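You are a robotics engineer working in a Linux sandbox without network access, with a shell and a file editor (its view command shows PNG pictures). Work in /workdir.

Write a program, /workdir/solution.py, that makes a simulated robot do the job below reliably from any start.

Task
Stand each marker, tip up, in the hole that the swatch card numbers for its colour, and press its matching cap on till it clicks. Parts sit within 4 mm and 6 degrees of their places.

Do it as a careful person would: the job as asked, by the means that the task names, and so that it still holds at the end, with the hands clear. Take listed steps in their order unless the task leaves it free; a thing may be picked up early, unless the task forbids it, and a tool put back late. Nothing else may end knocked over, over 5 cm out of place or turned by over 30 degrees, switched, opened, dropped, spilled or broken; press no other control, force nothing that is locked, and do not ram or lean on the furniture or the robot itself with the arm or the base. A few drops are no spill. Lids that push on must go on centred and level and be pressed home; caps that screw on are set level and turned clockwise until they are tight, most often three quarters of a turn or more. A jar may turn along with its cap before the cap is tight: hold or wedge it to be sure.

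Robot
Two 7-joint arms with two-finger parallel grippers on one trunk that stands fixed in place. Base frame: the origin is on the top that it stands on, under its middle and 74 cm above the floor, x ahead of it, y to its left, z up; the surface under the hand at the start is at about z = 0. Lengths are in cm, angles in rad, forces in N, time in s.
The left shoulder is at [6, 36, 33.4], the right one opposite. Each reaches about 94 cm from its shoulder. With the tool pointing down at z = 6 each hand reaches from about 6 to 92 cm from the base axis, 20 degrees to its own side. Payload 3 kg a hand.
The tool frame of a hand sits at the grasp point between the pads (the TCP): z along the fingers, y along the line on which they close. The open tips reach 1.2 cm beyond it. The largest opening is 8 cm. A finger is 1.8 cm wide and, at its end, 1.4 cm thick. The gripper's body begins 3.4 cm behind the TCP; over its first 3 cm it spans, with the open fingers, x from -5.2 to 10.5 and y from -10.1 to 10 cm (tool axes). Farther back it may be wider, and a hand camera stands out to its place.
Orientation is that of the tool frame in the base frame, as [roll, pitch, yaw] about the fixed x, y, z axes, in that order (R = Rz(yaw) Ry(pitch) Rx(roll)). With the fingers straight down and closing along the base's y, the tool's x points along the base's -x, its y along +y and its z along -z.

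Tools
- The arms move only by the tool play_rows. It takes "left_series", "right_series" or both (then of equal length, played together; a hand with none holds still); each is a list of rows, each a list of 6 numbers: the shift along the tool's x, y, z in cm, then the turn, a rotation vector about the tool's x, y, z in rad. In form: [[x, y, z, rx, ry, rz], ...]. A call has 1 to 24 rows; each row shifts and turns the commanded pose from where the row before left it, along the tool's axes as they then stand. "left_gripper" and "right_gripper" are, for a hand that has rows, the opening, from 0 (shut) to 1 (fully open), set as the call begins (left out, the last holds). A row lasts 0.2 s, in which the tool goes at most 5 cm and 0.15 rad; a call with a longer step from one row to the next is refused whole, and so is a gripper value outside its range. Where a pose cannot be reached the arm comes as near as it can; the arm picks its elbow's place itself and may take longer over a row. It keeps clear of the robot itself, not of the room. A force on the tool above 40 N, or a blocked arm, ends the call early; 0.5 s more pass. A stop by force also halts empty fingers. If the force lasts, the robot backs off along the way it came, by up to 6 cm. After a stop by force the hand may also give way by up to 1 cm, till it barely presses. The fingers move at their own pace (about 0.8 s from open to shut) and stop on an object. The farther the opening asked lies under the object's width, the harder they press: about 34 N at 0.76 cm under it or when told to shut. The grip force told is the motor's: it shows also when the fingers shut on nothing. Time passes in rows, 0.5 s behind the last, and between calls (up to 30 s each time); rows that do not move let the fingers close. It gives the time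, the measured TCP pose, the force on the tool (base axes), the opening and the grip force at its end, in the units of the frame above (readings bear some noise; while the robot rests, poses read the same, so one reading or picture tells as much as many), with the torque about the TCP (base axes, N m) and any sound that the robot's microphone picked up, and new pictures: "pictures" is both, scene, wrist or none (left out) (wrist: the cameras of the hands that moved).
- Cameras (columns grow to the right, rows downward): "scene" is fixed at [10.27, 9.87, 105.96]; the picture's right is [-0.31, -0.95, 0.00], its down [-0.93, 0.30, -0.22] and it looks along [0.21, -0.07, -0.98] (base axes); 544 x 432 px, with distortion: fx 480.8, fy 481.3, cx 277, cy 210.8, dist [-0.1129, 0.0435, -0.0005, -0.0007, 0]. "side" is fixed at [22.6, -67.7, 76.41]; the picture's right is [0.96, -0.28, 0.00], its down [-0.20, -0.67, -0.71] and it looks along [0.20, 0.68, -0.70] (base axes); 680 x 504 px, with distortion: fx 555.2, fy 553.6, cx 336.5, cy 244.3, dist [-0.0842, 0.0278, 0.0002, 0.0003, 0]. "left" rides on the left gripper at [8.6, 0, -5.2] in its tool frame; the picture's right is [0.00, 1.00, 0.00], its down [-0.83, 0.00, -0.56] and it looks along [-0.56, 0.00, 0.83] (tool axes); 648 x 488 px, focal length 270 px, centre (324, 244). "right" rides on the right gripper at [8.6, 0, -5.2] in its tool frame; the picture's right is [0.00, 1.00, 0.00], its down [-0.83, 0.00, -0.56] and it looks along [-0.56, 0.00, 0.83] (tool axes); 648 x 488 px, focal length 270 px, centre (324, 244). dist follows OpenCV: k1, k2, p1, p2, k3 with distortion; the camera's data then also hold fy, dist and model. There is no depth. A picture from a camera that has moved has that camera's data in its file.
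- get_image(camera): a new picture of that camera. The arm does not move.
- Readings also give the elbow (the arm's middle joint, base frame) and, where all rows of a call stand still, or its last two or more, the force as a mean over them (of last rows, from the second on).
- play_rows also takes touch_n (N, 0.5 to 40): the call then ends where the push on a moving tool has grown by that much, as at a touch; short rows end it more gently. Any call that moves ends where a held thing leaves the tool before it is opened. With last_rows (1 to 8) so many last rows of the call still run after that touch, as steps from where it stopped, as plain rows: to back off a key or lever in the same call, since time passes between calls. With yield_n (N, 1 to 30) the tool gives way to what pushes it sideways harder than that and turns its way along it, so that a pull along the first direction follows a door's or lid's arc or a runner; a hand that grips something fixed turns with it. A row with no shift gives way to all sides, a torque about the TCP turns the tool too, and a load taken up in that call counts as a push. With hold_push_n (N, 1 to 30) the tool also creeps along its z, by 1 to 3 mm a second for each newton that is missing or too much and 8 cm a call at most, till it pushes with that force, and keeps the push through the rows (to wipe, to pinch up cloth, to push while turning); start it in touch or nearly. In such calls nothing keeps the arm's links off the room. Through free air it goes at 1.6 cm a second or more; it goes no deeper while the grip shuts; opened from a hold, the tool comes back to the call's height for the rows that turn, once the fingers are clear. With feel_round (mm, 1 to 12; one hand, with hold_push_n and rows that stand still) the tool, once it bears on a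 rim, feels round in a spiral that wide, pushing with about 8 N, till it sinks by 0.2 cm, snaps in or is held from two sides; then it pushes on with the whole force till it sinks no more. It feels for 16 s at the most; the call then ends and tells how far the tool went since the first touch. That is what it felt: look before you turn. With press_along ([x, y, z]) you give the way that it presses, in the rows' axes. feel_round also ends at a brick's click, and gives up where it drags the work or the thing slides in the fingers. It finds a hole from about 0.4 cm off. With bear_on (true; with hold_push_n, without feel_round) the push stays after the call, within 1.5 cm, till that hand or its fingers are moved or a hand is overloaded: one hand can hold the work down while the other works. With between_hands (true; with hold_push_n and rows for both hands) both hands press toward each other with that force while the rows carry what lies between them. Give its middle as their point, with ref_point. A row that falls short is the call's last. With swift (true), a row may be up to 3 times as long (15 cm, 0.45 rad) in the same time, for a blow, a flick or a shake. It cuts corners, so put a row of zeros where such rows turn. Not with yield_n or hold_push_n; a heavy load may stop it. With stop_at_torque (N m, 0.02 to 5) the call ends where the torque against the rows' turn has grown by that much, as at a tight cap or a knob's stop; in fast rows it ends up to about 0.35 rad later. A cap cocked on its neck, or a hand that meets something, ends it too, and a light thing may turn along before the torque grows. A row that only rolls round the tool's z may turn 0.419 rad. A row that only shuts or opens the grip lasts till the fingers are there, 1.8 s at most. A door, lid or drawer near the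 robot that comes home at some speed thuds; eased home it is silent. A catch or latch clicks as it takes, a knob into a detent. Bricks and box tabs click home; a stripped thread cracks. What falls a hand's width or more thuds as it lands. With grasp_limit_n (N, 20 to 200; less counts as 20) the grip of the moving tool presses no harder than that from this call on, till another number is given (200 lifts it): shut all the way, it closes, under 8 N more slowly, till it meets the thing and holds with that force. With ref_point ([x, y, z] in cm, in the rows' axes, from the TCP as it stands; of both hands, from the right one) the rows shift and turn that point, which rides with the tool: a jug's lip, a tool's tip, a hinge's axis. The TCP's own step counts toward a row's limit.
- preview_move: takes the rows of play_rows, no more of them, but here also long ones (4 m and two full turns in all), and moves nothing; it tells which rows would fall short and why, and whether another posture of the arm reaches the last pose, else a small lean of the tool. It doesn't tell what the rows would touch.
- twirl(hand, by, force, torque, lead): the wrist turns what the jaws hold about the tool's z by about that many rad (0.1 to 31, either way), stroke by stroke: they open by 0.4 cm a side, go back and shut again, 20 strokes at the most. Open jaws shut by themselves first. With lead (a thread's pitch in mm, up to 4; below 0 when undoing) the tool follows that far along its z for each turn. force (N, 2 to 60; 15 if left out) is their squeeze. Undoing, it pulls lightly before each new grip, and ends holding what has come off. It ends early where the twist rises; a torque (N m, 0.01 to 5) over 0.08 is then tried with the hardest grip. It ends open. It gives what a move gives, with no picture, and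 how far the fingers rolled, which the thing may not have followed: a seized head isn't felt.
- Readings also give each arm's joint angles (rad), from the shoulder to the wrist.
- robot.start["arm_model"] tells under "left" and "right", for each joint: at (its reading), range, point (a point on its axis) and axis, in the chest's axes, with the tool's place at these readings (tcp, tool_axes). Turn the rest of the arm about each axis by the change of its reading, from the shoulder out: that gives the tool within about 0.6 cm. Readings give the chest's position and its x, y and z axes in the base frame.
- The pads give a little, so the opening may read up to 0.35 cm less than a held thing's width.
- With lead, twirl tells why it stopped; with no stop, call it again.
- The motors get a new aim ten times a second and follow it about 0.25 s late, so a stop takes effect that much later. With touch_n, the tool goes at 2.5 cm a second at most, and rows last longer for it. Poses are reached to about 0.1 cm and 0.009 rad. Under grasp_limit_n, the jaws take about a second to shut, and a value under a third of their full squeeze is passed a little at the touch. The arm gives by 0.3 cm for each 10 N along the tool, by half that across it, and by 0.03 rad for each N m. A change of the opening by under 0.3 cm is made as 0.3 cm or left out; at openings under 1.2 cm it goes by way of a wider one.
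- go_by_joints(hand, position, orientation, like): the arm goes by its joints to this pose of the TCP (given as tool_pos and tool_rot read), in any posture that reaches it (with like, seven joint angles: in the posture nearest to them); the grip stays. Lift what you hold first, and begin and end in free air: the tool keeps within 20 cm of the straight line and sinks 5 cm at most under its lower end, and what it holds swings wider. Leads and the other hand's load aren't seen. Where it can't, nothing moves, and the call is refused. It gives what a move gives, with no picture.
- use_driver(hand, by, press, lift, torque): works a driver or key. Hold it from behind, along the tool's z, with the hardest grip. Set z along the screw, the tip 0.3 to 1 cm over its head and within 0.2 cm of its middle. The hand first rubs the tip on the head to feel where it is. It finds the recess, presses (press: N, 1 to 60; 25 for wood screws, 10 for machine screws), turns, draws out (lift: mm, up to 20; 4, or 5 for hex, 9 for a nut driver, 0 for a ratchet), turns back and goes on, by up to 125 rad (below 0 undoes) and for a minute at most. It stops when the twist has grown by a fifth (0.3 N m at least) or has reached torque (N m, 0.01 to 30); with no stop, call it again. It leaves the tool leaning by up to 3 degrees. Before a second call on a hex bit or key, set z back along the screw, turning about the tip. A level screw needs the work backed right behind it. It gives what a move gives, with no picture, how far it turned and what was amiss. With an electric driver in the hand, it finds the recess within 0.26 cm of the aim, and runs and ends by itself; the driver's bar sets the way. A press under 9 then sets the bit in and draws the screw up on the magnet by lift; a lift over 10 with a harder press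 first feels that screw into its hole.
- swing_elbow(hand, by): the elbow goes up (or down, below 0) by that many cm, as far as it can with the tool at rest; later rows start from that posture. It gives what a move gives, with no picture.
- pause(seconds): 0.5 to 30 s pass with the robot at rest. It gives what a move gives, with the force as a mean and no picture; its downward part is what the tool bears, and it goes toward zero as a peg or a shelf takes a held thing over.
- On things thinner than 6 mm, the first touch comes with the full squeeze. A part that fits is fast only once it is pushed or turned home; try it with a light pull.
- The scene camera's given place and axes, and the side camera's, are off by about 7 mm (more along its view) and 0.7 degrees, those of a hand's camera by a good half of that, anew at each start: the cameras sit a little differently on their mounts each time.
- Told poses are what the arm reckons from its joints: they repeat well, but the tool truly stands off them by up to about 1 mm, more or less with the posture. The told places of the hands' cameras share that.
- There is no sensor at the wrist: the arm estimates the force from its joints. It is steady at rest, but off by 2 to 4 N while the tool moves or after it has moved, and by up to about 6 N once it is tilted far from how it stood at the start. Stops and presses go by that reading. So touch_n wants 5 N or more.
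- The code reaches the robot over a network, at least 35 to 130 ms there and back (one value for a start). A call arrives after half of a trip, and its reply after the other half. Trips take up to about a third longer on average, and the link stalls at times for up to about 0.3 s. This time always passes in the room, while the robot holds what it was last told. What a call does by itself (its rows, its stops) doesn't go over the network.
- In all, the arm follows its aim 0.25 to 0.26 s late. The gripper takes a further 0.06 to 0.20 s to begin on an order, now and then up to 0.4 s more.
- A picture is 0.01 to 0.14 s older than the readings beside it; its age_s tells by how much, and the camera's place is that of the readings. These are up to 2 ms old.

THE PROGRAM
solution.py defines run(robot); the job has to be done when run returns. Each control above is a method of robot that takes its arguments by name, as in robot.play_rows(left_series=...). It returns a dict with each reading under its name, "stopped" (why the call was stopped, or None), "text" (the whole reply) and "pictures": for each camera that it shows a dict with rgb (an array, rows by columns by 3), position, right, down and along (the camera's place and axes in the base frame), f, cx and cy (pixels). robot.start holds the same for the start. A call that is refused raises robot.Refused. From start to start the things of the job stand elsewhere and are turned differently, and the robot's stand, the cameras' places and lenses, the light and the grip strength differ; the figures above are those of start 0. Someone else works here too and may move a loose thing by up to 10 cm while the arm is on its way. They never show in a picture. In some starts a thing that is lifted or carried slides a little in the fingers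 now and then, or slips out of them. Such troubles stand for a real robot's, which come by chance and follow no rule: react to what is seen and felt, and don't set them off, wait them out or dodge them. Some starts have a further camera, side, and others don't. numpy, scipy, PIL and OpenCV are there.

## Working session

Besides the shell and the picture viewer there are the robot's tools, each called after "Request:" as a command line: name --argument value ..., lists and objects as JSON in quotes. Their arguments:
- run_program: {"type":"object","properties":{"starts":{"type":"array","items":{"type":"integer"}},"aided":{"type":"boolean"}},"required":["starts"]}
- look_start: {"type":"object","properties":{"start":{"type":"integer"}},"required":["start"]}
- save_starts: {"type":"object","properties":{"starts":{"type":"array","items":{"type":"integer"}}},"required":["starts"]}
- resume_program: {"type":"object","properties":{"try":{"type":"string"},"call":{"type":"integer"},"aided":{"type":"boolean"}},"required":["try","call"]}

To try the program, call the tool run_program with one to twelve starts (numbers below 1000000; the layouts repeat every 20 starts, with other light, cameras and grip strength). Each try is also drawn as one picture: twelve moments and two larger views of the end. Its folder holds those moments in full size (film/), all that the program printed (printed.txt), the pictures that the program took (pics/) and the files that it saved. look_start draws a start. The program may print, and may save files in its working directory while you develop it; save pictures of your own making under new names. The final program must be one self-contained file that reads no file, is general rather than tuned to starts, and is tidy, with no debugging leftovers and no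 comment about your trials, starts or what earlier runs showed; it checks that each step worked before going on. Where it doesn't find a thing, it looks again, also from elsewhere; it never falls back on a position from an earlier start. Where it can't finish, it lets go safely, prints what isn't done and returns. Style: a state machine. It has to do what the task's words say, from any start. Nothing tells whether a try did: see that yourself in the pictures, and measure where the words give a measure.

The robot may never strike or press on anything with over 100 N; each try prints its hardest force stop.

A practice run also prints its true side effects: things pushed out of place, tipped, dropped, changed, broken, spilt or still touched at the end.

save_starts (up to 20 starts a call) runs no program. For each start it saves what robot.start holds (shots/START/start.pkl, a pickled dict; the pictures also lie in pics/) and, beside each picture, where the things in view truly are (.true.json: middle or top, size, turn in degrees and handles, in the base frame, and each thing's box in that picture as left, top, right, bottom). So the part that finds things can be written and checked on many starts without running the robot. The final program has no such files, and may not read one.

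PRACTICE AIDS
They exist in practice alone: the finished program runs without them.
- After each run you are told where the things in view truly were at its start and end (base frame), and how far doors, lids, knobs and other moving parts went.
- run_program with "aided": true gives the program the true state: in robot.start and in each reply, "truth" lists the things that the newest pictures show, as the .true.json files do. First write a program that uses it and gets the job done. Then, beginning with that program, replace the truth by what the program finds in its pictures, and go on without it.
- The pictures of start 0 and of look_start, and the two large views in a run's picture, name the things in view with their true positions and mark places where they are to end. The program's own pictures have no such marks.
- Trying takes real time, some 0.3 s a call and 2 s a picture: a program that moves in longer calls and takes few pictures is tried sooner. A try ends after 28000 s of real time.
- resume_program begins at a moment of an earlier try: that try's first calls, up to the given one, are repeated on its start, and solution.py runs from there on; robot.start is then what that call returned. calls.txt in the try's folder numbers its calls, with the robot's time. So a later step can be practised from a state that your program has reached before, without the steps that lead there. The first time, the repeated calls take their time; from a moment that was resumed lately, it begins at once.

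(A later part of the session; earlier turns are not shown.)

```bash
cd /workdir && cat src/f_plan.py
```

```text
# ---------------------------------------------------------------- planning

# Half of the hand as boxes in the tool frame: body, plug, camera, its stalk, wrist and its bulge.
HAND_BOXES = [((-2.15, 0, -10.5), (2.15, 10.5, -3.25)), ((-5.4, 0, -8.3), (-2, 2.1, -4.2)),
              ((7.0, 0, -8.6), (11.1, 1.6, -4.6)), ((2, 0, -10.2), (8.2, 0.8, -6.8)),
              ((-4.8, 0, -28), (4.8, 4.8, -10.8)), ((-3.4, 0, -16.7), (3.4, 10, -11.3))]
FOREARM_RADIUS, FOREARM_BULGE = 5.5, 7.5
PLENTY = 3.0                # clearance beyond which more is no better
COMFORTABLE = 0.55
TIGHTEST = 0.12
HOVER = 6.5                 # above a grasp, for the last look
JOINT_LEEWAY = np.array([0.2, 0.2, 0.2, 0.08, 0.3, 0.2, 0.3])
WRIST_BEND = 0.15           # rad; with less, two of the wrist's axes line up
RELEASE_GAP = 0.45          # between each finger and a part that has been let go
CAP_SEAT = 10.75            # the station on a marker that its cap's mouth comes down to
NOSE = 12.95                # and the one below its felt that the mouth may catch on
STEEP = 0.8                 # the sine of the slope from which a part counts as standing on end
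REACH_ACROSS = 22.0         # how far an arm works beyond the middle of the block
CLEAR_OF_TRUNK = 27.0       # how far ahead a raised hand stays
# Headings and tilts of the hand for looking at something.
FROM_ABOVE = ((145, 8), (215, 8), (180, 32), (180, -8), (90, 15), (270, 15), (120, -8), (240, -8), (180, 52))
FROM_BEYOND = ((35, -15), (-35, -15), (10, -10), (-60, -15), (60, -15))

# grip: where the part will be in the tool frame.  width: what the shut fingers should read.
Grasp = namedtuple("Grasp", "arm pose opening grip width")


class Part:
    """A marker or a cap, and what is known of it."""

    def __init__(self, shape, colour, hole, marker=None):
        self.shape, self.colour, self.hole, self.marker = shape, colour, hole, marker
        self.axis = None
        self.sure = False       # its place is known well enough to reach for it
        self.flat = False       # known to lie level
        self.home = False       # standing in its hole, or pressed on its marker
        self.clicked = False
        self.nudged = False     # a cap has missed it, so it may well be leaning
        self.judged = None      # the axis for which can_wait was worked out
        self.can_wait = True
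        self.tries = 0
        self.failures = []      # (grasp, distance): grasps like it within that distance are not tried again

    def failed_with(self, grasp):
        return any(grasp.arm is old.arm and np.linalg.norm(grasp.pose.pos - old.pose.pos) < distance
                   and abs(grasp.pose.az - old.pose.az) < 8 and abs(grasp.pose.tilt - old.pose.tilt) < 10
                   for old, distance in self.failures)

    def shift(self, axis, other):
        """How far its ends would move at most from one axis to another."""
        ends = np.array([0, self.shape.length])
        return np.linalg.norm(axis.at(ends) - other.at(ends), axis=1).max()

    def points(self, axis=None):
        """Points on its surface."""
        axis = axis or self.axis
        stations = np.linspace(0, self.shape.length, int(self.shape.length / 0.45) + 1)
        ring = direction(np.arange(0, 360, 45.0))[:, :2] @ np.linalg.svd(axis.way[None])[2][1:]
        radii = np.interp(stations, *self.shape.profile.T)
        return (axis.at(stations)[:, None] + radii[:, None, None] * ring).reshape(-1, 3)


def box_gap(local, boxes):
    """The least distance from points in the tool frame to boxes that stand for both of its halves."""
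    x, y, z = local[:, 0], np.abs(local[:, 1]), local[:, 2]
    least = PLENTY ** 2
    for low, high in boxes:
        near = np.nonzero((z > low[2] - PLENTY) & (z < high[2] + PLENTY) & (y < high[1] + PLENTY))[0]
        squares = sum(np.maximum(np.maximum(a - v[near], v[near] - b), 0) ** 2 for v, a, b in zip((x, y, z), low, high))
        least = squares.min(initial=least)
    return float(np.sqrt(least))


@cache
def hand_model(opening):
    """The fingers as boxes, with the space between their tips, and all corners of the hand."""
    (low, high), *roots = finger_boxes(opening)
    fingers = [((low[0], 0, low[2]), high), *roots]
    half = np.concatenate([box_corners(*box) for box in fingers + HAND_BOXES])
    return fingers, np.concatenate([half, half * [1, -1, 1]])


def line_gap(points, start, end):
    span = end - start
    shares = np.clip((points - start) @ span / (span @ span), 0, 1)
    return np.linalg.norm(points - start - shares[:, None] * span, axis=1).min()


def finger_reach(lean):
    """How far the fingertips reach below the TCP when they lean by this much."""
    return 1.2 * np.cos(np.radians(lean)) + 0.9 * abs(np.sin(np.radians(lean)))


def grasp_across(part, axis, station, lean, bite, gap, skew=0.0, side=-1):
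    """Fingers on either side of a lying part, bite cm below its axis; the camera is towards its end on this side."""
    toward = side * axis.way
    above = axis.at(station) + (finger_reach(lean) - bite) * unit(UP - axis.way[2] * axis.way)
    pose = Pose(above, heading_of(toward), lean + np.degrees(np.arcsin(toward[2])))
    width = 2 * part.shape.radius
    opening = 1.4 / np.cos(np.radians(skew)) + 2 * abs(np.tan(np.radians(skew))) + 2 * gap
    return Grasp(None, pose._replace(az=pose.az + skew), opening, axis.in_frame(pose.pos, pose.rot), width)


def grasp_by_ends(part, axis, lean, shift, gap, side):
    """Fingers on the two ends of a lying cap, shift cm off its axis."""
    az = heading_of(axis.way) + 90 * side
    pose = Pose(axis.at(CAP.length / 2) + (finger_reach(lean) - 0.55) * UP + shift * direction(az), az, lean)
    return Grasp(None, pose, CAP.length + 2 * gap, axis.in_frame(pose.pos, pose.rot), CAP.length)


def grasp_on_end(part, axis, az, tilt, gap):
    """Fingers on either side of a part that stands on end, a third of the way down."""
    pose = Pose(axis.at(part.shape.length * (0.5 + np.sign(axis.way[2]) / 6)), az, tilt)
    return Grasp(None, pose, 1.4 + 2 * gap, axis.in_frame(pose.pos, pose.rot), 2 * part.shape.radius)


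def choices(make, **options):
    """(cost, thing) for each mix of the options, cheapest first. An option maps its values to their costs."""
    mixes = sorted(product(*(option.items() for option in options.values())), key=lambda mix: sum(c for _, c in mix))
    for mix in mixes:
        yield sum(cost for _, cost in mix), make(**{name: value for name, (value, _) in zip(options, mix)})


def working_grasps(part, axis):
    """Grasps from which the hand can swing the part upright, with the camera looking at its lower end."""
    if part.shape is MARKER:
        return choices(partial(grasp_across, part, axis), lean={40: 0, 45: 0.1, 33: 0.15, 26: 0.4},
                       station={8.4: 0, 9.4: 0.15, 10.3: 0.2, 10.7: 0.3, 7.4: 0.4},
                       bite={0.9: 0, 0.7: 0.1, 0.48: 0.3}, gap={0.7: 0, 0.4: 0.25})
    return choices(partial(grasp_across, part, axis), lean={38: 0, 32: 0.08, 45: 0.12, 25: 0.3},
                   station={3.3: 0, 3.7: 0.05, 2.8: 0.15}, bite={0.55: 0, 0.42: 0.25}, gap={0.55: 0, 0.3: 0.25},
                   skew={0: 0, -10: 0.35, 10: 0.35})


def moving_grasps(part, axis):
    """Grasps that will do to lay a part down elsewhere."""
    if abs(axis.way[2]) > STEEP:
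        return choices(partial(grasp_on_end, part, axis), az={az: abs(az - 180) / 300 for az in range(0, 360, 30)},
                       tilt={55: 0, 45: 0.2, 35: 0.5}, gap={0.7: 0, 0.35: 0.25})
    length, sides = part.shape.length, {-1: 0, 1: 0}
    leans = {0: 0, -15: 0.05, 15: 0.05, 25: 0.12, -25: 0.15, 32: 0.18, 42: 0.3, 48: 0.45}
    across = choices(partial(grasp_across, part, axis), lean=leans, side=sides, bite={0.53: 0, 0.38: 0.3},
                     station={0.5 * length: 0, 0.27 * length: 0.15, 0.7 * length: 0.15}, gap={0.55: 0, 0.3: 0.25},
                     skew={0: 0, -18: 0.3, 18: 0.3, -35: 0.6, 35: 0.6})
    if part.shape is MARKER or abs(axis.way[2]) > 0.12:
        return across
    by_ends = choices(partial(grasp_by_ends, part, axis), lean=leans, side=sides,
                      shift={0: 0.2, -0.45: 0.45, 0.45: 0.45, -0.75: 0.9, 0.75: 0.9}, gap={0.6: 0, 0.3: 0.25})
    return merge(across, by_ends, key=lambda choice: choice[0])


def cheapest(candidates, room, accept, least=TIGHTEST):
    """What accept makes of the best candidate that it takes; tight room counts as a cost."""
    waiting = []
    for count, (cost, thing) in enumerate(chain(candidates, [(np.inf, None)])):
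        while waiting and waiting[0][0] <= cost:
            result = accept(heappop(waiting)[2])
            if result is not None:
                return result
        gap = room(thing) if thing is not None else 0.0
        if gap >= least:
            heappush(waiting, (cost + 2.5 * max(COMFORTABLE - gap, 0), count, thing))
    return None


def upright_pose(grip, end, az):
    """The pose that holds a part upright with its lower end there."""
    tilt = np.degrees(np.arctan2(grip.way[0], -grip.way[2]))
    return Pose(end - tool_frame(az, tilt) @ grip.end, az, tilt)


def lying_pose(grip, axis, length):
    """The pose that lays a held part along this level axis, as nearly as the hand may lean."""
    middle, by_ends = grip.at(length / 2), abs(grip.way[1]) > 0.7
    slope = -middle[0] / middle[2] if by_ends else grip.way[2] / grip.way[0]
    tilt = np.clip(np.degrees(np.arctan(slope)), -25, 30 if by_ends else 48)
    way = tool_frame(0, tilt) @ grip.way
    az = heading_of(axis.way) - heading_of(way)
    return Pose(axis.end - tool_frame(az, tilt) @ grip.end, az, tilt).raised(max(-way[2], 0) * length)


def laid_level(part, axis, z):
    """Where a part comes to lie, at this height, if it is let go at axis."""
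    way, half = direction(heading_of(axis.way)), part.shape.length / 2
    return Axis(axis.at(half) * [1, 1, 0] + z * UP - half * way, way)


class Planner:
    """Finds grasps, places and ways that keep clear of the work place and the parts."""

    def __init__(self, place, arms, parts):
        self.place, self.arms, self.parts = place, arms, parts
        self.rests = []         # where markers lay when they were taken
        self.snags = []         # points where the fingers met something that the map lacks
        for arm in arms:
            arm.elbow_limit = max(arm.elbow_limit, (arm.side * place.mat[:, 1]).max() + ROOM_BESIDE_MAT - 9)

    def seat(self, part):
        """Where a part belongs."""
        foot = self.place.holes[part.hole] - HOLE_DEPTH * UP
        return Axis(foot + (CAP_SEAT * UP if part.shape is CAP else 0), UP)

    def seated(self, part, axis):
        """Whether this is where the part belongs."""
        return axis is not None and part.shift(axis, self.seat(part)) < 1.5

    def turn(self, part):
        """When a part is due: the near row's markers, their caps, the far row's markers, their caps."""
        far = (self.place.holes[part.hole] - self.place.middle) @ self.place.axes[0] > 0
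        return 2 * int(far) + (part.shape is CAP)

    def obstacles(self, *without, turn=0):
        """Points on everything but these parts, as it is now or will be by a later turn."""
        clouds = [self.place.points, *self.snags]
        for part in self.parts:
            axis = self.seat(part) if self.turn(part) < turn and not part.home else part.axis
            if axis is not None and part not in without:
                clouds.append(part.points(axis))
        return np.concatenate(clouds)

    def room(self, pose, opening, cloud, held=None):
        """The least clearance of the hand, and of what it holds (the ends of its axis, in the tool frame)."""
        rot = pose.rot
        fingers, corners = hand_model(round(opening, 1))
        corners = pose.pos + corners @ rot.T
        height = (corners[:, 2] - self.place.floor(corners)).min()
        if height < 0.1 or self.place.walls(corners).min() < 0:
            return 0.0
        local = (cloud - pose.pos) @ rot
        local = local[(np.abs(local[:, 1]) < 14) & (np.abs(local[:, 0] - 3) < 12)] if held is None else local
        gap = min(box_gap(local, fingers + HAND_BOXES), height + 0.45)
        return gap if held is None else min(gap, line_gap(local, *held) - 0.7)

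    def reach(self, arm, pose, cloud):
        """The pose as this arm takes it, or None where it can't or its wrist has no room."""
        pose = arm.wound(pose)
        joints = arm.posture(pose) if arm.side * (self.place.middle[1] - pose.pos[1]) < REACH_ACROSS else None
        if joints is None or (arm.leeway(joints) < JOINT_LEEWAY).any() or joints[5] < WRIST_BEND:
            return None
        return pose if self.forearm_room(arm, joints, cloud) > 1.5 else None

    def forearm_room(self, arm, joints, cloud):
        """The clearance of the forearm, which bulges to one side at the wrist."""
        points, axes = arm.forward(joints)[2:]
        elbow, wrist, flange = points[3], points[5], points[6]
        bulge = wrist - arm.side * FOREARM_BULGE * axes[5]
        gaps = [line_gap(cloud, *line) for line in ((elbow, wrist), (elbow, bulge), (bulge, wrist), (wrist, flange))]
        return min(*gaps, self.place.walls(np.array([wrist, flange, bulge])).min()) - FOREARM_RADIUS

    def nearest_arms(self, point):
        return sorted(self.arms, key=lambda arm: arm.side * (self.place.middle[1] - point[1]))

    def find_grasp(self, part, axis, candidates, cloud, usable, least=TIGHTEST):
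        """The best of these grasps that an arm can reach and for which usable(grasp) holds."""
        own = part.points(axis)
        cloud = cloud[np.linalg.norm(cloud - axis.end, axis=1) < 42]
        reachable, heights = {}, (0, HOVER, 16) if least > TIGHTEST else (0, HOVER)

        def room(grasp):
            gap = self.room(grasp.pose, grasp.opening, cloud)
            return gap and min(gap, box_gap((own - grasp.pose.pos) @ grasp.pose.rot, HAND_BOXES))

        def accept(grasp):
            for arm in self.nearest_arms(axis.end):
                key = arm, round(grasp.pose.az), round(grasp.pose.tilt)
                if key not in reachable:
                    reachable[key] = all(self.reach(arm, grasp.pose.raised(z), cloud) for z in heights)
                taken = grasp._replace(arm=arm, pose=arm.wound(grasp.pose))
                if reachable[key] and not part.failed_with(taken) and usable(taken):
                    return taken
            return None

        return cheapest(candidates, room, accept, least)

    def seating(self, part, arm, grip, cloud):
        """The pose in which this arm holds the part where it belongs, or None."""
        end, opening = self.seat(part).end, 2 * (part.shape.radius + RELEASE_GAP)
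        turns = {0: 0, -15: 0.1, 15: 0.1, -30: 0.2, 30: 0.2, -50: 0.4, 50: 0.4, -90: 0.8, 90: 0.8, 180: 1.0}
        return cheapest(choices(lambda az: upright_pose(grip, end, az), az=turns),
                        lambda pose: self.room(pose, opening, cloud),
                        lambda pose: self.reach(arm, pose.raised(7), cloud) and self.reach(arm, pose, cloud), 0.25)

    def working_grasp(self, part, axis=None, turn=0, least=TIGHTEST):
        """A grasp from which the part can go straight to where it belongs, or None."""
        axis = axis or part.axis
        at_seat = self.obstacles(part, part.marker, turn=turn)
        at_seat = at_seat[np.linalg.norm(at_seat - self.place.middle, axis=1) < 36]
        seatable = {}

        def usable(grasp):
            key = grasp.arm, *np.round(grasp.grip.end, 1)
            if key not in seatable:
                seatable[key] = self.seating(part, grasp.arm, grasp.grip, at_seat) is not None
            return seatable[key]

        return self.find_grasp(part, axis, working_grasps(part, axis), self.obstacles(part, turn=turn), usable, least)

    def moving_grasp(self, part, turn=0, least=TIGHTEST):
        """A grasp with which the part can be laid down in a better place, or None."""
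        spots = {}

        def usable(grasp):
            key = grasp.arm, *np.round(grasp.grip.way, 1)
            if key not in spots and len(spots) < 16:
                spots[key] = next(self.lay_bys(part, grasp.arm, grasp.grip, grasp.width, turn), None)
            return spots.get(key) is not None

        return self.find_grasp(part, part.axis, moving_grasps(part, part.axis), self.obstacles(part, turn=turn), usable, least)

    def can_wait(self, cap):
        """Whether there will still be room to take this cap when its turn comes."""
        turn = self.turn(cap)
        if cap.judged is None or np.linalg.norm(cap.judged.end - cap.axis.end) > 0.4:
            cap.judged = cap.axis
            cap.can_wait = bool(cap.flat and self.working_grasp(cap, turn=turn, least=0.4) or self.moving_grasp(cap, turn, 0.45))
        return cap.can_wait

    def free_spots(self, part, cloud):
        """Axes along which the part could lie, the handiest first: on the mat, or for a marker also on the rails."""
        place, shape = self.place, part.shape
        things = cKDTree(cloud[place.beyond(place.mat, cloud) < -0.3, :2])
        grid = place.level(place.mat_z + shape.radius, 1.2).reshape(-1, 3)
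        off = (grid - place.middle) @ place.axes.T
        spots = []
        for heading, cost in {0: 0, 45: 1, -45: 1, 90: 1.5, -90: 1.5}.items():
            way = direction(heading)
            line = grid[:, None] + np.linspace(-0.5, 0.5, 7)[:, None] * shape.length * way
            on_mat = np.nonzero(place.beyond(place.mat, line).max(axis=1) < -1)[0]
            space = things.query(line[on_mat, :, :2])[0].min(axis=1) - shape.radius
            costs = cost + np.abs(off[on_mat, 0] - 12) / 5 + np.abs(grid[on_mat, 1] - part.axis.end[1]) / 30
            spots += [(c + max(3 - s, 0), Axis(ends[0], way)) for c, s, ends in zip(costs, space, line[on_mat]) if s > 1.3]
        for axis in self.rests if shape is MARKER else ():
            above = cloud[cloud[:, 2] > axis.end[2] - 0.3]
            if line_gap(above, *axis.at(np.array([0, shape.length]))) > 2.5 and part.shift(part.axis, axis) > 2:
                spots += [(2 + abs(along), Axis(axis.at(along), axis.way)) for along in (0, -1.2, 1.2)]
        return [axis for _, axis in sorted(spots, key=lambda spot: spot[0])]

    def lay_bys(self, part, arm, grip, width, turn=0):
        """(pose, axis) that lay the held part on a free spot where it is easy to take, the best first."""
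        now, due = self.obstacles(part, turn=turn), self.obstacles(part, turn=self.turn(part))
        tried = []
        for axis in self.free_spots(part, now):
            if any(part.shift(axis, other) < 3.5 for other in tried):
                continue
            pose, usual = lying_pose(grip, axis, part.shape.length), next(working_grasps(part, axis))[1]
            if (self.room(usual.pose.raised(0.8), usual.opening, due) < 0.7
                    or self.room(pose, width + 0.15 + 2 * RELEASE_GAP, now) < 0.4):
                continue
            tried.append(axis)
            if all(self.reach(arm, pose.raised(z), now) for z in (0, 12)):
                if self.working_grasp(part, axis, self.turn(part), 0.45 if part.shape is CAP else 0.35):
                    yield arm.wound(pose), axis
            if len(tried) > 40:
                return

    def viewpoints(self, target, distance, angles):
        """(arm, pose) for views of target from these sides."""
        cloud = self.obstacles()
        for az, tilt in angles:
            for arm, farther in product(self.nearest_arms(target), (0, 8)):
                pose = viewing_pose(target, az, tilt, distance + farther, 8)
                pose = pose.shifted([max(CLEAR_OF_TRUNK - pose.pos[0], 0), 0, 0])
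                pose = self.room(pose, FULL_OPENING, cloud) > 2 and self.reach(arm, pose, cloud)
                if pose:
                    yield arm, pose
                    break

    def route(self, arm, goal, cloud, held, opening):
        """Corners of a way up, across and down to goal, with the way across as low as is safe; or None.

        The arm cannot rise straight close to its shoulder, nor high at full stretch, so the way may also slant.
        """
        start, outwards = arm.pose, self.place.axes[0]
        joints = arm.posture(start)

        def steps(corners):
            return [pose for a, b in zip(corners, corners[1:]) for pose in a.line_to(b, 2.5, 0.15)]

        def clear(corners, least):
            return all(self.room(pose, opening, cloud, held) > least for pose in steps(corners))

        for slants, detour, dip in product(((0, 0), (10, 0), (0, 10), (10, 10)), (None, 13, 19), (0, 16)):
            attempts = 0
            for z in max(start.pos[2], goal.pos[2]) + np.arange(-dip, 0 if dip else 32, 4):
                first, last = (pose.at_height(max(z, pose.pos[2])).shifted(slant * outwards)
                               for pose, slant in zip((start, goal), slants))
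                across = [first, last]
                if detour:
                    via = first.towards(last, 0.5)
                    short = max((self.place.middle - via.pos) @ outwards + detour, 0)
                    across.insert(1, via.shifted(short * outwards)._replace(tilt=0.0))
                slanted = [leg for leg, slant in zip(([start, first], [last, goal]), slants) if slant]
                if clear(across, 2.0) and all(clear(leg, 0.8) for leg in slanted):
                    poses = steps([start, *across, goal])
                    postures = arm.track(arm.joints if joints is None else joints, poses, True)
                    if len(postures) == len(poses) and all(self.forearm_room(arm, p, cloud) > 0.7 for p in postures[2:]):
                        return across
                    attempts += 1
                    if attempts == 3:
                        break
        return None
```

```bash
cd /workdir && cat src/h_job.py
```

```text
# ---------------------------------------------------------------- the job

MOST_TRIES = 9              # for each part in each round
MOST_ROUNDS = 3
MOST_UPSETS = 8             # interrupted moves in a row
FIRST_LOOK = 5.9            # from a part's lower end down to the hole or the tip that it goes to
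IN_PLACE = 0.36             # the support that shows a part where it belongs
# Where to feel for a way in, ahead of and beside the best guess. The camera is less sure of how far ahead.
PROBES = ((0, 0), (0.2, 0), (-0.2, 0), (0, 0.17), (0, -0.17), (0.4, 0), (-0.4, 0))


class State(Enum):
    SURVEY = auto()         # find the holes, read the card, map the work place and the parts
    CHOOSE = auto()         # the next part, and how to take it
    SEARCH = auto()         # look for a part that isn't where it was
    APPROACH = auto()       # go over it and look once more
    PICK = auto()
    LAY_DOWN = auto()       # put it where it can be taken properly
    CARRY = auto()          # swing it upright over its place
    STAND = auto()          # a marker into its hole
    PRESS = auto()          # a cap onto its marker
    CONFIRM = auto()        # see that it stayed there
    TAMP = auto()           # push home a cap that has not clicked
    RECOVER = auto()        # a move ended early
    REVIEW = auto()         # look over the work, and take up again what isn't done
    DONE = auto()


class Interrupted(Exception):
    """A move could not be made or did not get there, or the part left the fingers."""


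class Job:
    def __init__(self, robot):
        self.robot = robot
        self.arms = [Arm(robot, "left"), Arm(robot, "right")]
        self.place = self.planner = None
        self.markers, self.caps = [], []
        self.parked = set()
        self.part = self.grasp = None       # the part in work, and how it is taken
        self.grip = None                    # where it is in the tool frame, while it is held
        self.heading = 0.0                  # of the hand that sets it in place
        self.relay = False                  # it is only to be laid down elsewhere
        self.upsets = self.rounds = 0

    def run(self):
        state = State.SURVEY
        while state is not State.DONE:
            try:
                state = getattr(self, state.name.lower())()
            except (Interrupted, self.robot.Refused):
                state = State.RECOVER
        self.finish()

    # -- moving about

    def parking(self, arm):
        beside = 40 if self.place is None else min(46, 47 + arm.side * self.place.middle[1])
        return Pose(np.array([40, arm.side * beside, 36.0]), arm.mirrored(110), 0.0)

    def park(self, arm):
        if arm not in self.parked:
            self.travel(arm, self.parking(arm), alone=False)
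            arm.straighten()
            self.parked.add(arm)

    def route(self, arm, goal, opening=None):
        """The corners of a free way to goal for the hand and what it holds, or None."""
        if self.planner is None:
            return [pose.at_height(max(arm.pose.pos[2], goal.pos[2])) for pose in (arm.pose, goal)]
        carrying = self.grip is not None and arm is self.arm
        held = self.grip.at(np.array([0, self.part.shape.length])) if carrying else None
        cloud = self.planner.obstacles(self.part if carrying else None)
        return self.planner.route(arm, goal, cloud, held, max(arm.width, opening or 0))

    def travel(self, arm, goal, opening=None, alone=True):
        """Up, across and down to goal, with the other arm out of the way."""
        for other in self.arms:
            if alone and other is not arm:
                self.park(other)
        self.parked.discard(arm)
        goal = arm.wound(goal)
        corners = self.route(arm, goal, opening)
        if corners is None:
            raise Interrupted
        if np.linalg.norm(corners[0].pos - arm.pose.pos) > 0.1:
            self.shift(arm, corners[0])
        arm.next_opening = opening
        if not all(arm.fly(corner) for corner in corners[1:]):
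            raise Interrupted
        if abs(arm.joints[2]) > 0.15:
            arm.straighten()
        if np.linalg.norm(goal.pos - arm.pose.pos) > 0.02:
            self.shift(arm, goal)

    def shift(self, arm, *poses, **options):
        if self.dropped() or not arm.move(*poses, **options):
            raise Interrupted

    def views_from(self, viewpoints):
        """A view from each of these (arm, pose) that can be got to."""
        for arm, pose in viewpoints:
            with suppress(Interrupted):
                self.travel(arm, pose, FULL_OPENING)
                yield View(arm)

    def views_of_block(self):
        return self.views_from(self.planner.viewpoints(self.place.middle + 6 * UP, 22, FROM_BEYOND))

    # -- the part in the fingers

    def dropped(self):
        return self.grip is not None and self.arm.width < 0.5

    def held_axis(self):
        return self.grip.from_frame(self.arm.pos, self.arm.rot)

    def upright_at(self, end):
        return upright_pose(self.grip, end, self.heading)

    def line_up(self, spot, height, margin):
        """Bring the part down over a spot in two steps, and see at each how it sits in the fingers. Gives the views."""
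        views = []
        for rise in (FIRST_LOOK, height):
            self.shift(self.arm, self.upright_at(spot + rise * UP), step=2.0)
            views.append(View(self.arm))
            grip, support = fit_held(self.part, views[-1], self.grasp.grip, margin)
            if support > 0.4:
                self.grip = grip
        return views

    def thread(self, ledge, height, depth):
        """Lower the part from height above a ledge to depth below it, feeling about if it catches. True once past."""
        arm = self.arm
        for ahead, aside in PROBES:
            spot = ledge + ahead * direction(self.heading) + aside * direction(self.heading + 90)
            self.shift(arm, self.upright_at(spot + height * UP), step=1.0)
            arm.feel(self.upright_at(spot - depth * UP), step=0.3)
            sunk = ledge[2] - self.held_axis().end[2]
            if sunk > 0.6 * depth:
                return True
            self.shift(arm, arm.pose.raised(max(sunk, 0) + 0.5), step=0.5)
            height = max(-sunk, 0) + 0.5
        return False

    def lift_to(self, z):
        """Straight up, until the part's lower end is at this height."""
        self.shift(self.arm, self.arm.pose.raised(z - self.held_axis().end[2]), step=1.0)

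    def let_go(self, axis, rise):
        """Open the fingers a little, so that the part stays at axis, and go straight up."""
        self.arm.set_fingers(max(self.arm.width, self.grasp.width - 0.15) + 0.15 + 2 * RELEASE_GAP)
        self.part.axis, self.part.sure, self.grip = axis, False, None
        self.shift(self.arm, self.arm.pose.raised(rise), step=1.5)

    # -- states

    def survey(self):
        for arm in self.arms:
            self.shift(arm, arm.pose.at_height(38))
        views, card_views, holes = [], [], None
        overviews = ((0, 44, 0), (1, 42, -10), (0, 38, 12), (1, 48, 0))
        for view in self.views_from((self.arms[i], camera_pose([x, y, 42], 180, 30)) for i, x, y in overviews):
            views.append(view)
            holes = find_holes(view)
            if holes is not None:
                break
        for change in (0, 3, -3) if holes is not None else ():
            middle = holes.mean(axis=0)
            for arm in self.arms:
                at_card = camera_pose(middle + [5 + change, arm.side * 8, 31 + change], 180, -22)
                poses = [camera_pose(middle + [5 + change, arm.side * 25, 26], 180, 21)]
                poses += [viewing_pose(middle, arm.mirrored(az), tilt + change, 19, ahead)
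                          for az, tilt, ahead in ((180, 38, 5), (90, 34, 8), (30, -15, 8), (0, -50, 32))]
                card_views += self.views_from([(arm, at_card)])
                views += self.views_from((arm, pose) for pose in poses)
            measured = calibrate_cameras(views, holes)
            if measured is None:
                continue
            holes = measured
            balance_colours(views, holes)
            for view in card_views:
                view.calibrate()
            card = read_card(card_views, views, holes)
            if card is not None:
                self.take_stock(Workplace(views, holes, card), views, card_views)
                return State.CHOOSE
        return State.DONE

    def take_stock(self, place, views, card_views):
        self.place = place
        self.markers = [Part(MARKER, colour, hole) for colour, hole in zip(place.card.colours, place.card.holes)]
        self.caps = [Part(CAP, marker.colour, marker.hole, marker) for marker in self.markers]
        parts = self.markers + self.caps
        for part in parts:
            locate(place, part, views + card_views)
        place.map_fixtures(views, np.concatenate([np.zeros((0, 3))] + [part.points() for part in parts if part.axis]))
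        self.planner = Planner(place, self.arms, parts)

    def choose(self):
        """Row by row, the near one first, since the hand reaches in over the far one."""
        planner = self.planner
        left = [part for part in planner.parts if not part.home and part.tries < MOST_TRIES]
        for self.part in left:
            if planner.seated(self.part, self.part.axis):
                return State.CONFIRM
            if not self.part.sure:
                return State.SEARCH
        left.sort(key=lambda part: abs((part.axis.end - self.place.middle) @ self.place.axes[1]))
        # Standing markers leave the hand less room, so caps that would be shut in are moved first.
        early = [part for part in left if part.marker and not part.marker.home and not planner.can_wait(part)]
        if self.take_one(early, planner.moving_grasp, relay=True):
            return State.APPROACH
        for turn in range(4):
            due = [part for part in left if planner.turn(part) == turn and (part.marker is None or part.marker.home)]
            ready = [part for part in due if part.flat or (part.shape is MARKER and abs(part.axis.way[2]) < STEEP)]
            for least in (0.35, TIGHTEST):
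                if (self.take_one(ready, partial(planner.working_grasp, least=least), relay=False)
                        or self.take_one(due, partial(planner.moving_grasp, least=least), relay=True)):
                    return State.APPROACH
            # What is passed over now is harder to place later, so it gets another look.
            for self.part in due:
                if self.part.tries < 3:
                    self.part.tries = 3
                    return State.SEARCH
        return State.REVIEW

    def take_one(self, parts, plan, relay):
        """Settle on the first of these parts for which plan finds a grasp. False if there is none."""
        for part in parts:
            grasp = plan(part)
            if grasp:
                self.part, self.grasp, self.arm, self.relay = part, grasp, grasp.arm, relay
                return True
        return False

    def search(self):
        """Look where the part was last seen, then all over the work place."""
        part, place = self.part, self.place
        part.sure = False
        sweep = [place.middle + [x, y] @ place.axes - BLOCK_HEIGHT * UP
                 for x, y in ((12, 0), (8, 28), (8, -28), (-12, 0), (-10, 24), (-10, -24))]
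        visited = []
        while sweep and not part.sure:
            middle = part.axis and part.axis.at(part.shape.length / 2)
            close = part.axis and len(visited) < 3 and all(np.linalg.norm(middle - spot) > 2 for spot in visited)
            visited += [middle] if close else []
            viewpoints = self.planner.viewpoints(*((middle, 24) if close else (sweep.pop(0), 32)), FROM_ABOVE)
            views = []
            for view in islice(self.views_from(viewpoints), 4 if close else 2):
                views.append(view)
                if len(views) > 1:
                    locate(place, part, views, any_slope=True)
                if part.sure:
                    break
            for other in self.planner.parts:
                shown = other.sure and all(in_sight(view, other.shape, other.axis) for view in views)
                if other is not part and not other.home and len(views) > 1 and (shown or not other.sure):
                    locate(place, other, views)
        if not part.sure:
            part.tries = MOST_TRIES
        elif self.planner.seated(part, part.axis):
            return self.settle()
        return State.CHOOSE

    def approach(self):
        part, arm, grasp = self.part, self.arm, self.grasp
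        part.tries += 1
        part.failures.append((grasp, 3.0))
        self.travel(arm, grasp.pose.raised(HOVER), grasp.opening)
        part.failures.pop()
        axis, support = fit_resting(part, View(arm))
        if support < WELL_SUPPORTED:
            return State.SEARCH
        pinch = (grasp.pose.pos - part.axis.end) @ part.axis.way
        moved = axis.at(pinch) - part.axis.at(pinch)
        turned = hue_gap(heading_of(axis.way), heading_of(part.axis.way)) * (abs(axis.way[2]) < STEEP)
        part.axis = axis
        if np.linalg.norm(moved) > 0.4 or abs(turned) > 8:
            return State.CHOOSE
        pose = grasp.pose.shifted(moved * [1, 1, 0])
        self.grasp = grasp._replace(pose=pose._replace(az=pose.az + turned))
        return State.PICK

    def pick(self):
        part, arm, grasp = self.part, self.arm, self.grasp
        self.shift(arm, grasp.pose.raised(3.5))
        blocked = arm.feel(grasp.pose, step=0.3) and arm.pos[2] > grasp.pose.pos[2] + 0.2
        if not blocked:
            arm.set_fingers(0.0)
        elif any(np.linalg.norm(grasp.pose.pos - old.pose.pos) < 1.5 for old, _ in part.failures):
            # Stopped here once before, so something is in the way of one of the fingers.
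            tips = np.array([(0, side * (grasp.opening / 2 + 0.7), 1.2) for side in (1, -1)])
            self.planner.snags.append(columns(arm.pos + tips @ arm.rot.T, self.place.table_z, 0.45))
        if blocked or not -0.45 < arm.width - grasp.width < 0.35:
            part.sure = False
            part.failures.append((grasp, 0.45))
            arm.set_fingers(grasp.opening)
            self.shift(arm, arm.pose.raised(HOVER))
            return State.SEARCH
        self.grip, self.upsets = grasp.grip, 0
        if part.shape is MARKER and part.flat:
            self.planner.rests.append(part.axis)
        self.shift(arm, arm.pose.raised(3), step=1.0)
        return State.LAY_DOWN if self.relay else State.CARRY

    def lay_down(self):
        """On a free spot, or else back where it was."""
        part, arm = self.part, self.arm
        spots = self.planner.lay_bys(part, arm, self.grip, arm.width) if self.upsets < 3 else ()
        pose, spot = next((both for both in spots if self.route(arm, both[0].raised(4))), (self.grasp.pose, None))
        self.travel(arm, pose.raised(4))
        arm.feel(pose, step=0.35)
        if not spot:
            part.failures.append((self.grasp, 3.0))
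            self.let_go(part.axis, 5)
            return State.SEARCH
        self.let_go(laid_level(part, self.held_axis(), spot.end[2]), 5)
        part.sure = part.flat = True
        return State.CHOOSE

    def carry(self):
        part, arm, planner = self.part, self.arm, self.planner
        pose = planner.seating(part, arm, self.grip, planner.obstacles(part, part.marker))
        if pose is None:
            return State.LAY_DOWN
        self.heading = pose.az
        self.travel(arm, pose.raised(HOLE_DEPTH + FIRST_LOOK))
        return State.STAND if part.shape is MARKER else State.PRESS

    def sight_hole(self, view):
        """The part's hole, as this view sees it and the free ones round it."""
        holes = self.place.holes
        free = holes[[marker.hole for marker in self.markers if not marker.home]]
        offsets = [view.at_height(pixel, holes[0, 2]) - free[i] for i, pixel in spot_holes(view, free, 0.5).items()]
        return holes[self.part.hole] + (np.median(offsets, axis=0) if offsets else 0)

    def stand(self):
        hole = self.place.holes[self.part.hole]
        for height in (1.6, 2.6):
            views = self.line_up(hole, height, 0.1)
            if self.thread(self.sight_hole(views[-1]), 0.9, HOLE_DEPTH + 0.3):
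                self.let_go(self.planner.seat(self.part), 6)
                return State.CONFIRM
        return State.LAY_DOWN

    def press(self):
        """Only the last attempt leaves a cap on its marker that has not clicked."""
        cap, marker, seat = self.part, self.part.marker, self.planner.seat(self.part)
        for height, margin, last in ((1.6, 0.3, False), (2.2, 0.12, False), (1.2, 0.2, True)):
            tip = marker.axis.at(MARKER.length)
            self.stands(marker, *self.line_up(tip, height, margin))
            self.arm.clicked = False
            borne = self.thread(marker.axis.at(NOSE), MARKER.length - NOSE + 0.7, 0.95) and self.push_home(seat.end)
            if self.arm.clicked or (borne and last):
                cap.clicked = self.arm.clicked
                self.let_go(seat, 4.5)
                return State.CONFIRM
            marker.nudged = True
            self.lift_to(tip[2] + 1.6)
        marker.home = marker.sure = False
        return State.LAY_DOWN

    def push_home(self, seat):
        """Push the cap down its marker until it clicks. True if it is borne there."""
        arm = self.arm
        arm.feel(self.upright_at(seat + 0.5 * UP), step=0.3)
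        borne = False
        if self.held_axis().end[2] < seat[2] + 1.2:
            for force in (20, 33):
                if not arm.clicked:
                    borne = arm.feel(self.upright_at(seat - 1.5 * UP), force, step=0.12) or arm.force[2] > 12
        return borne

    def stands(self, part, *views):
        """Whether these views show the part where it belongs; if so, its place is brought up to date."""
        axis, support = fit_standing(part, views, self.planner.seat(part))
        if support < IN_PLACE or not self.planner.seated(part, axis):
            return False
        part.axis = axis
        return True

    def confirm(self):
        if any(self.stands(self.part, view) for view in chain([View(self.arm)], islice(self.views_of_block(), 3))):
            return self.settle()
        self.part.clicked = False
        return State.SEARCH

    def settle(self):
        """The part is where it belongs. A cap is home only once it has clicked."""
        if self.part.shape is CAP and not self.part.clicked:
            return State.TAMP
        self.part.home = self.part.sure = True
        return State.CHOOSE

    def tamp(self):
        """Push on the cap's top with the shut fingers, harder than a grip can."""
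        cap = self.part
        cap.tries += 1
        self.arm = arm = self.planner.nearest_arms(cap.axis.end)[0]
        pose = arm.wound(Pose(cap.axis.at(CAP.length) + finger_reach(0) * UP, arm.mirrored(150), 0.0))
        self.travel(arm, pose.raised(2.5), 0.0)
        arm.clicked = False
        borne = arm.feel(pose.raised(-1), step=0.3) and arm.feel(arm.pose.raised(-2.5), 32, step=0.12)
        # A cap that bears this much at the height of its seat was home already.
        cap.clicked = arm.clicked or (borne and arm.pos[2] - finger_reach(0) < self.planner.seat(cap).at(CAP.length)[2] + 0.2)
        self.shift(arm, arm.pose.raised(5))
        cap.home = cap.sure = cap.clicked
        return State.CHOOSE

    def recover(self):
        self.upsets += 1
        if self.upsets > MOST_UPSETS:
            return State.DONE
        if self.dropped():
            part, axis = self.part, self.held_axis()
            part.axis = self.planner.seat(part)
            if np.linalg.norm((axis.end - part.axis.end)[:2]) > 1:
                part.axis = laid_level(part, axis, self.place.mat_z + part.shape.radius)
            part.sure, self.grip = False, None
        for arm in self.arms:
            arm.adopt_reading()
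            if arm.pos[2] < 24:
                arm.move(arm.pose.raised(5), step=1.0)
            arm.straighten()
        if self.planner is None:
            return State.SURVEY
        self.part.tries += 1
        return State.CHOOSE if self.grip is None else State.LAY_DOWN

    def review(self):
        unseen = [cap if cap.home else cap.marker for cap in self.caps if cap.marker.home]
        for view in islice(self.views_of_block(), 3):
            unseen = [part for part in unseen if not self.stands(part, view)]
            if not unseen:
                break
        for part in unseen:
            part.home = False
        for part in self.planner.parts:
            if not part.home:
                part.sure, part.tries, part.failures = False, 0, []
        self.planner.snags.clear()
        self.rounds += 1
        return State.DONE if self.rounds == MOST_ROUNDS or all(cap.home for cap in self.caps) else State.CHOOSE

    def finish(self):
        if self.grip is not None:
            self.arm.feel(self.arm.pose.at_height(self.place.table_z))
            with suppress(Interrupted):
                self.let_go(self.held_axis(), 8)
        for arm in self.arms:
            with suppress(Interrupted):
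                self.park(arm)
        if self.planner is None:
            print("Not done: the block and the swatch card could not be made out.")
        for part in self.markers + self.caps:
            if not part.home:
                print(f"Not done: the {part.shape.name} of hue {part.colour.hue:.0f} degrees is not in its place.")


def run(robot):
    Job(robot).run()
```

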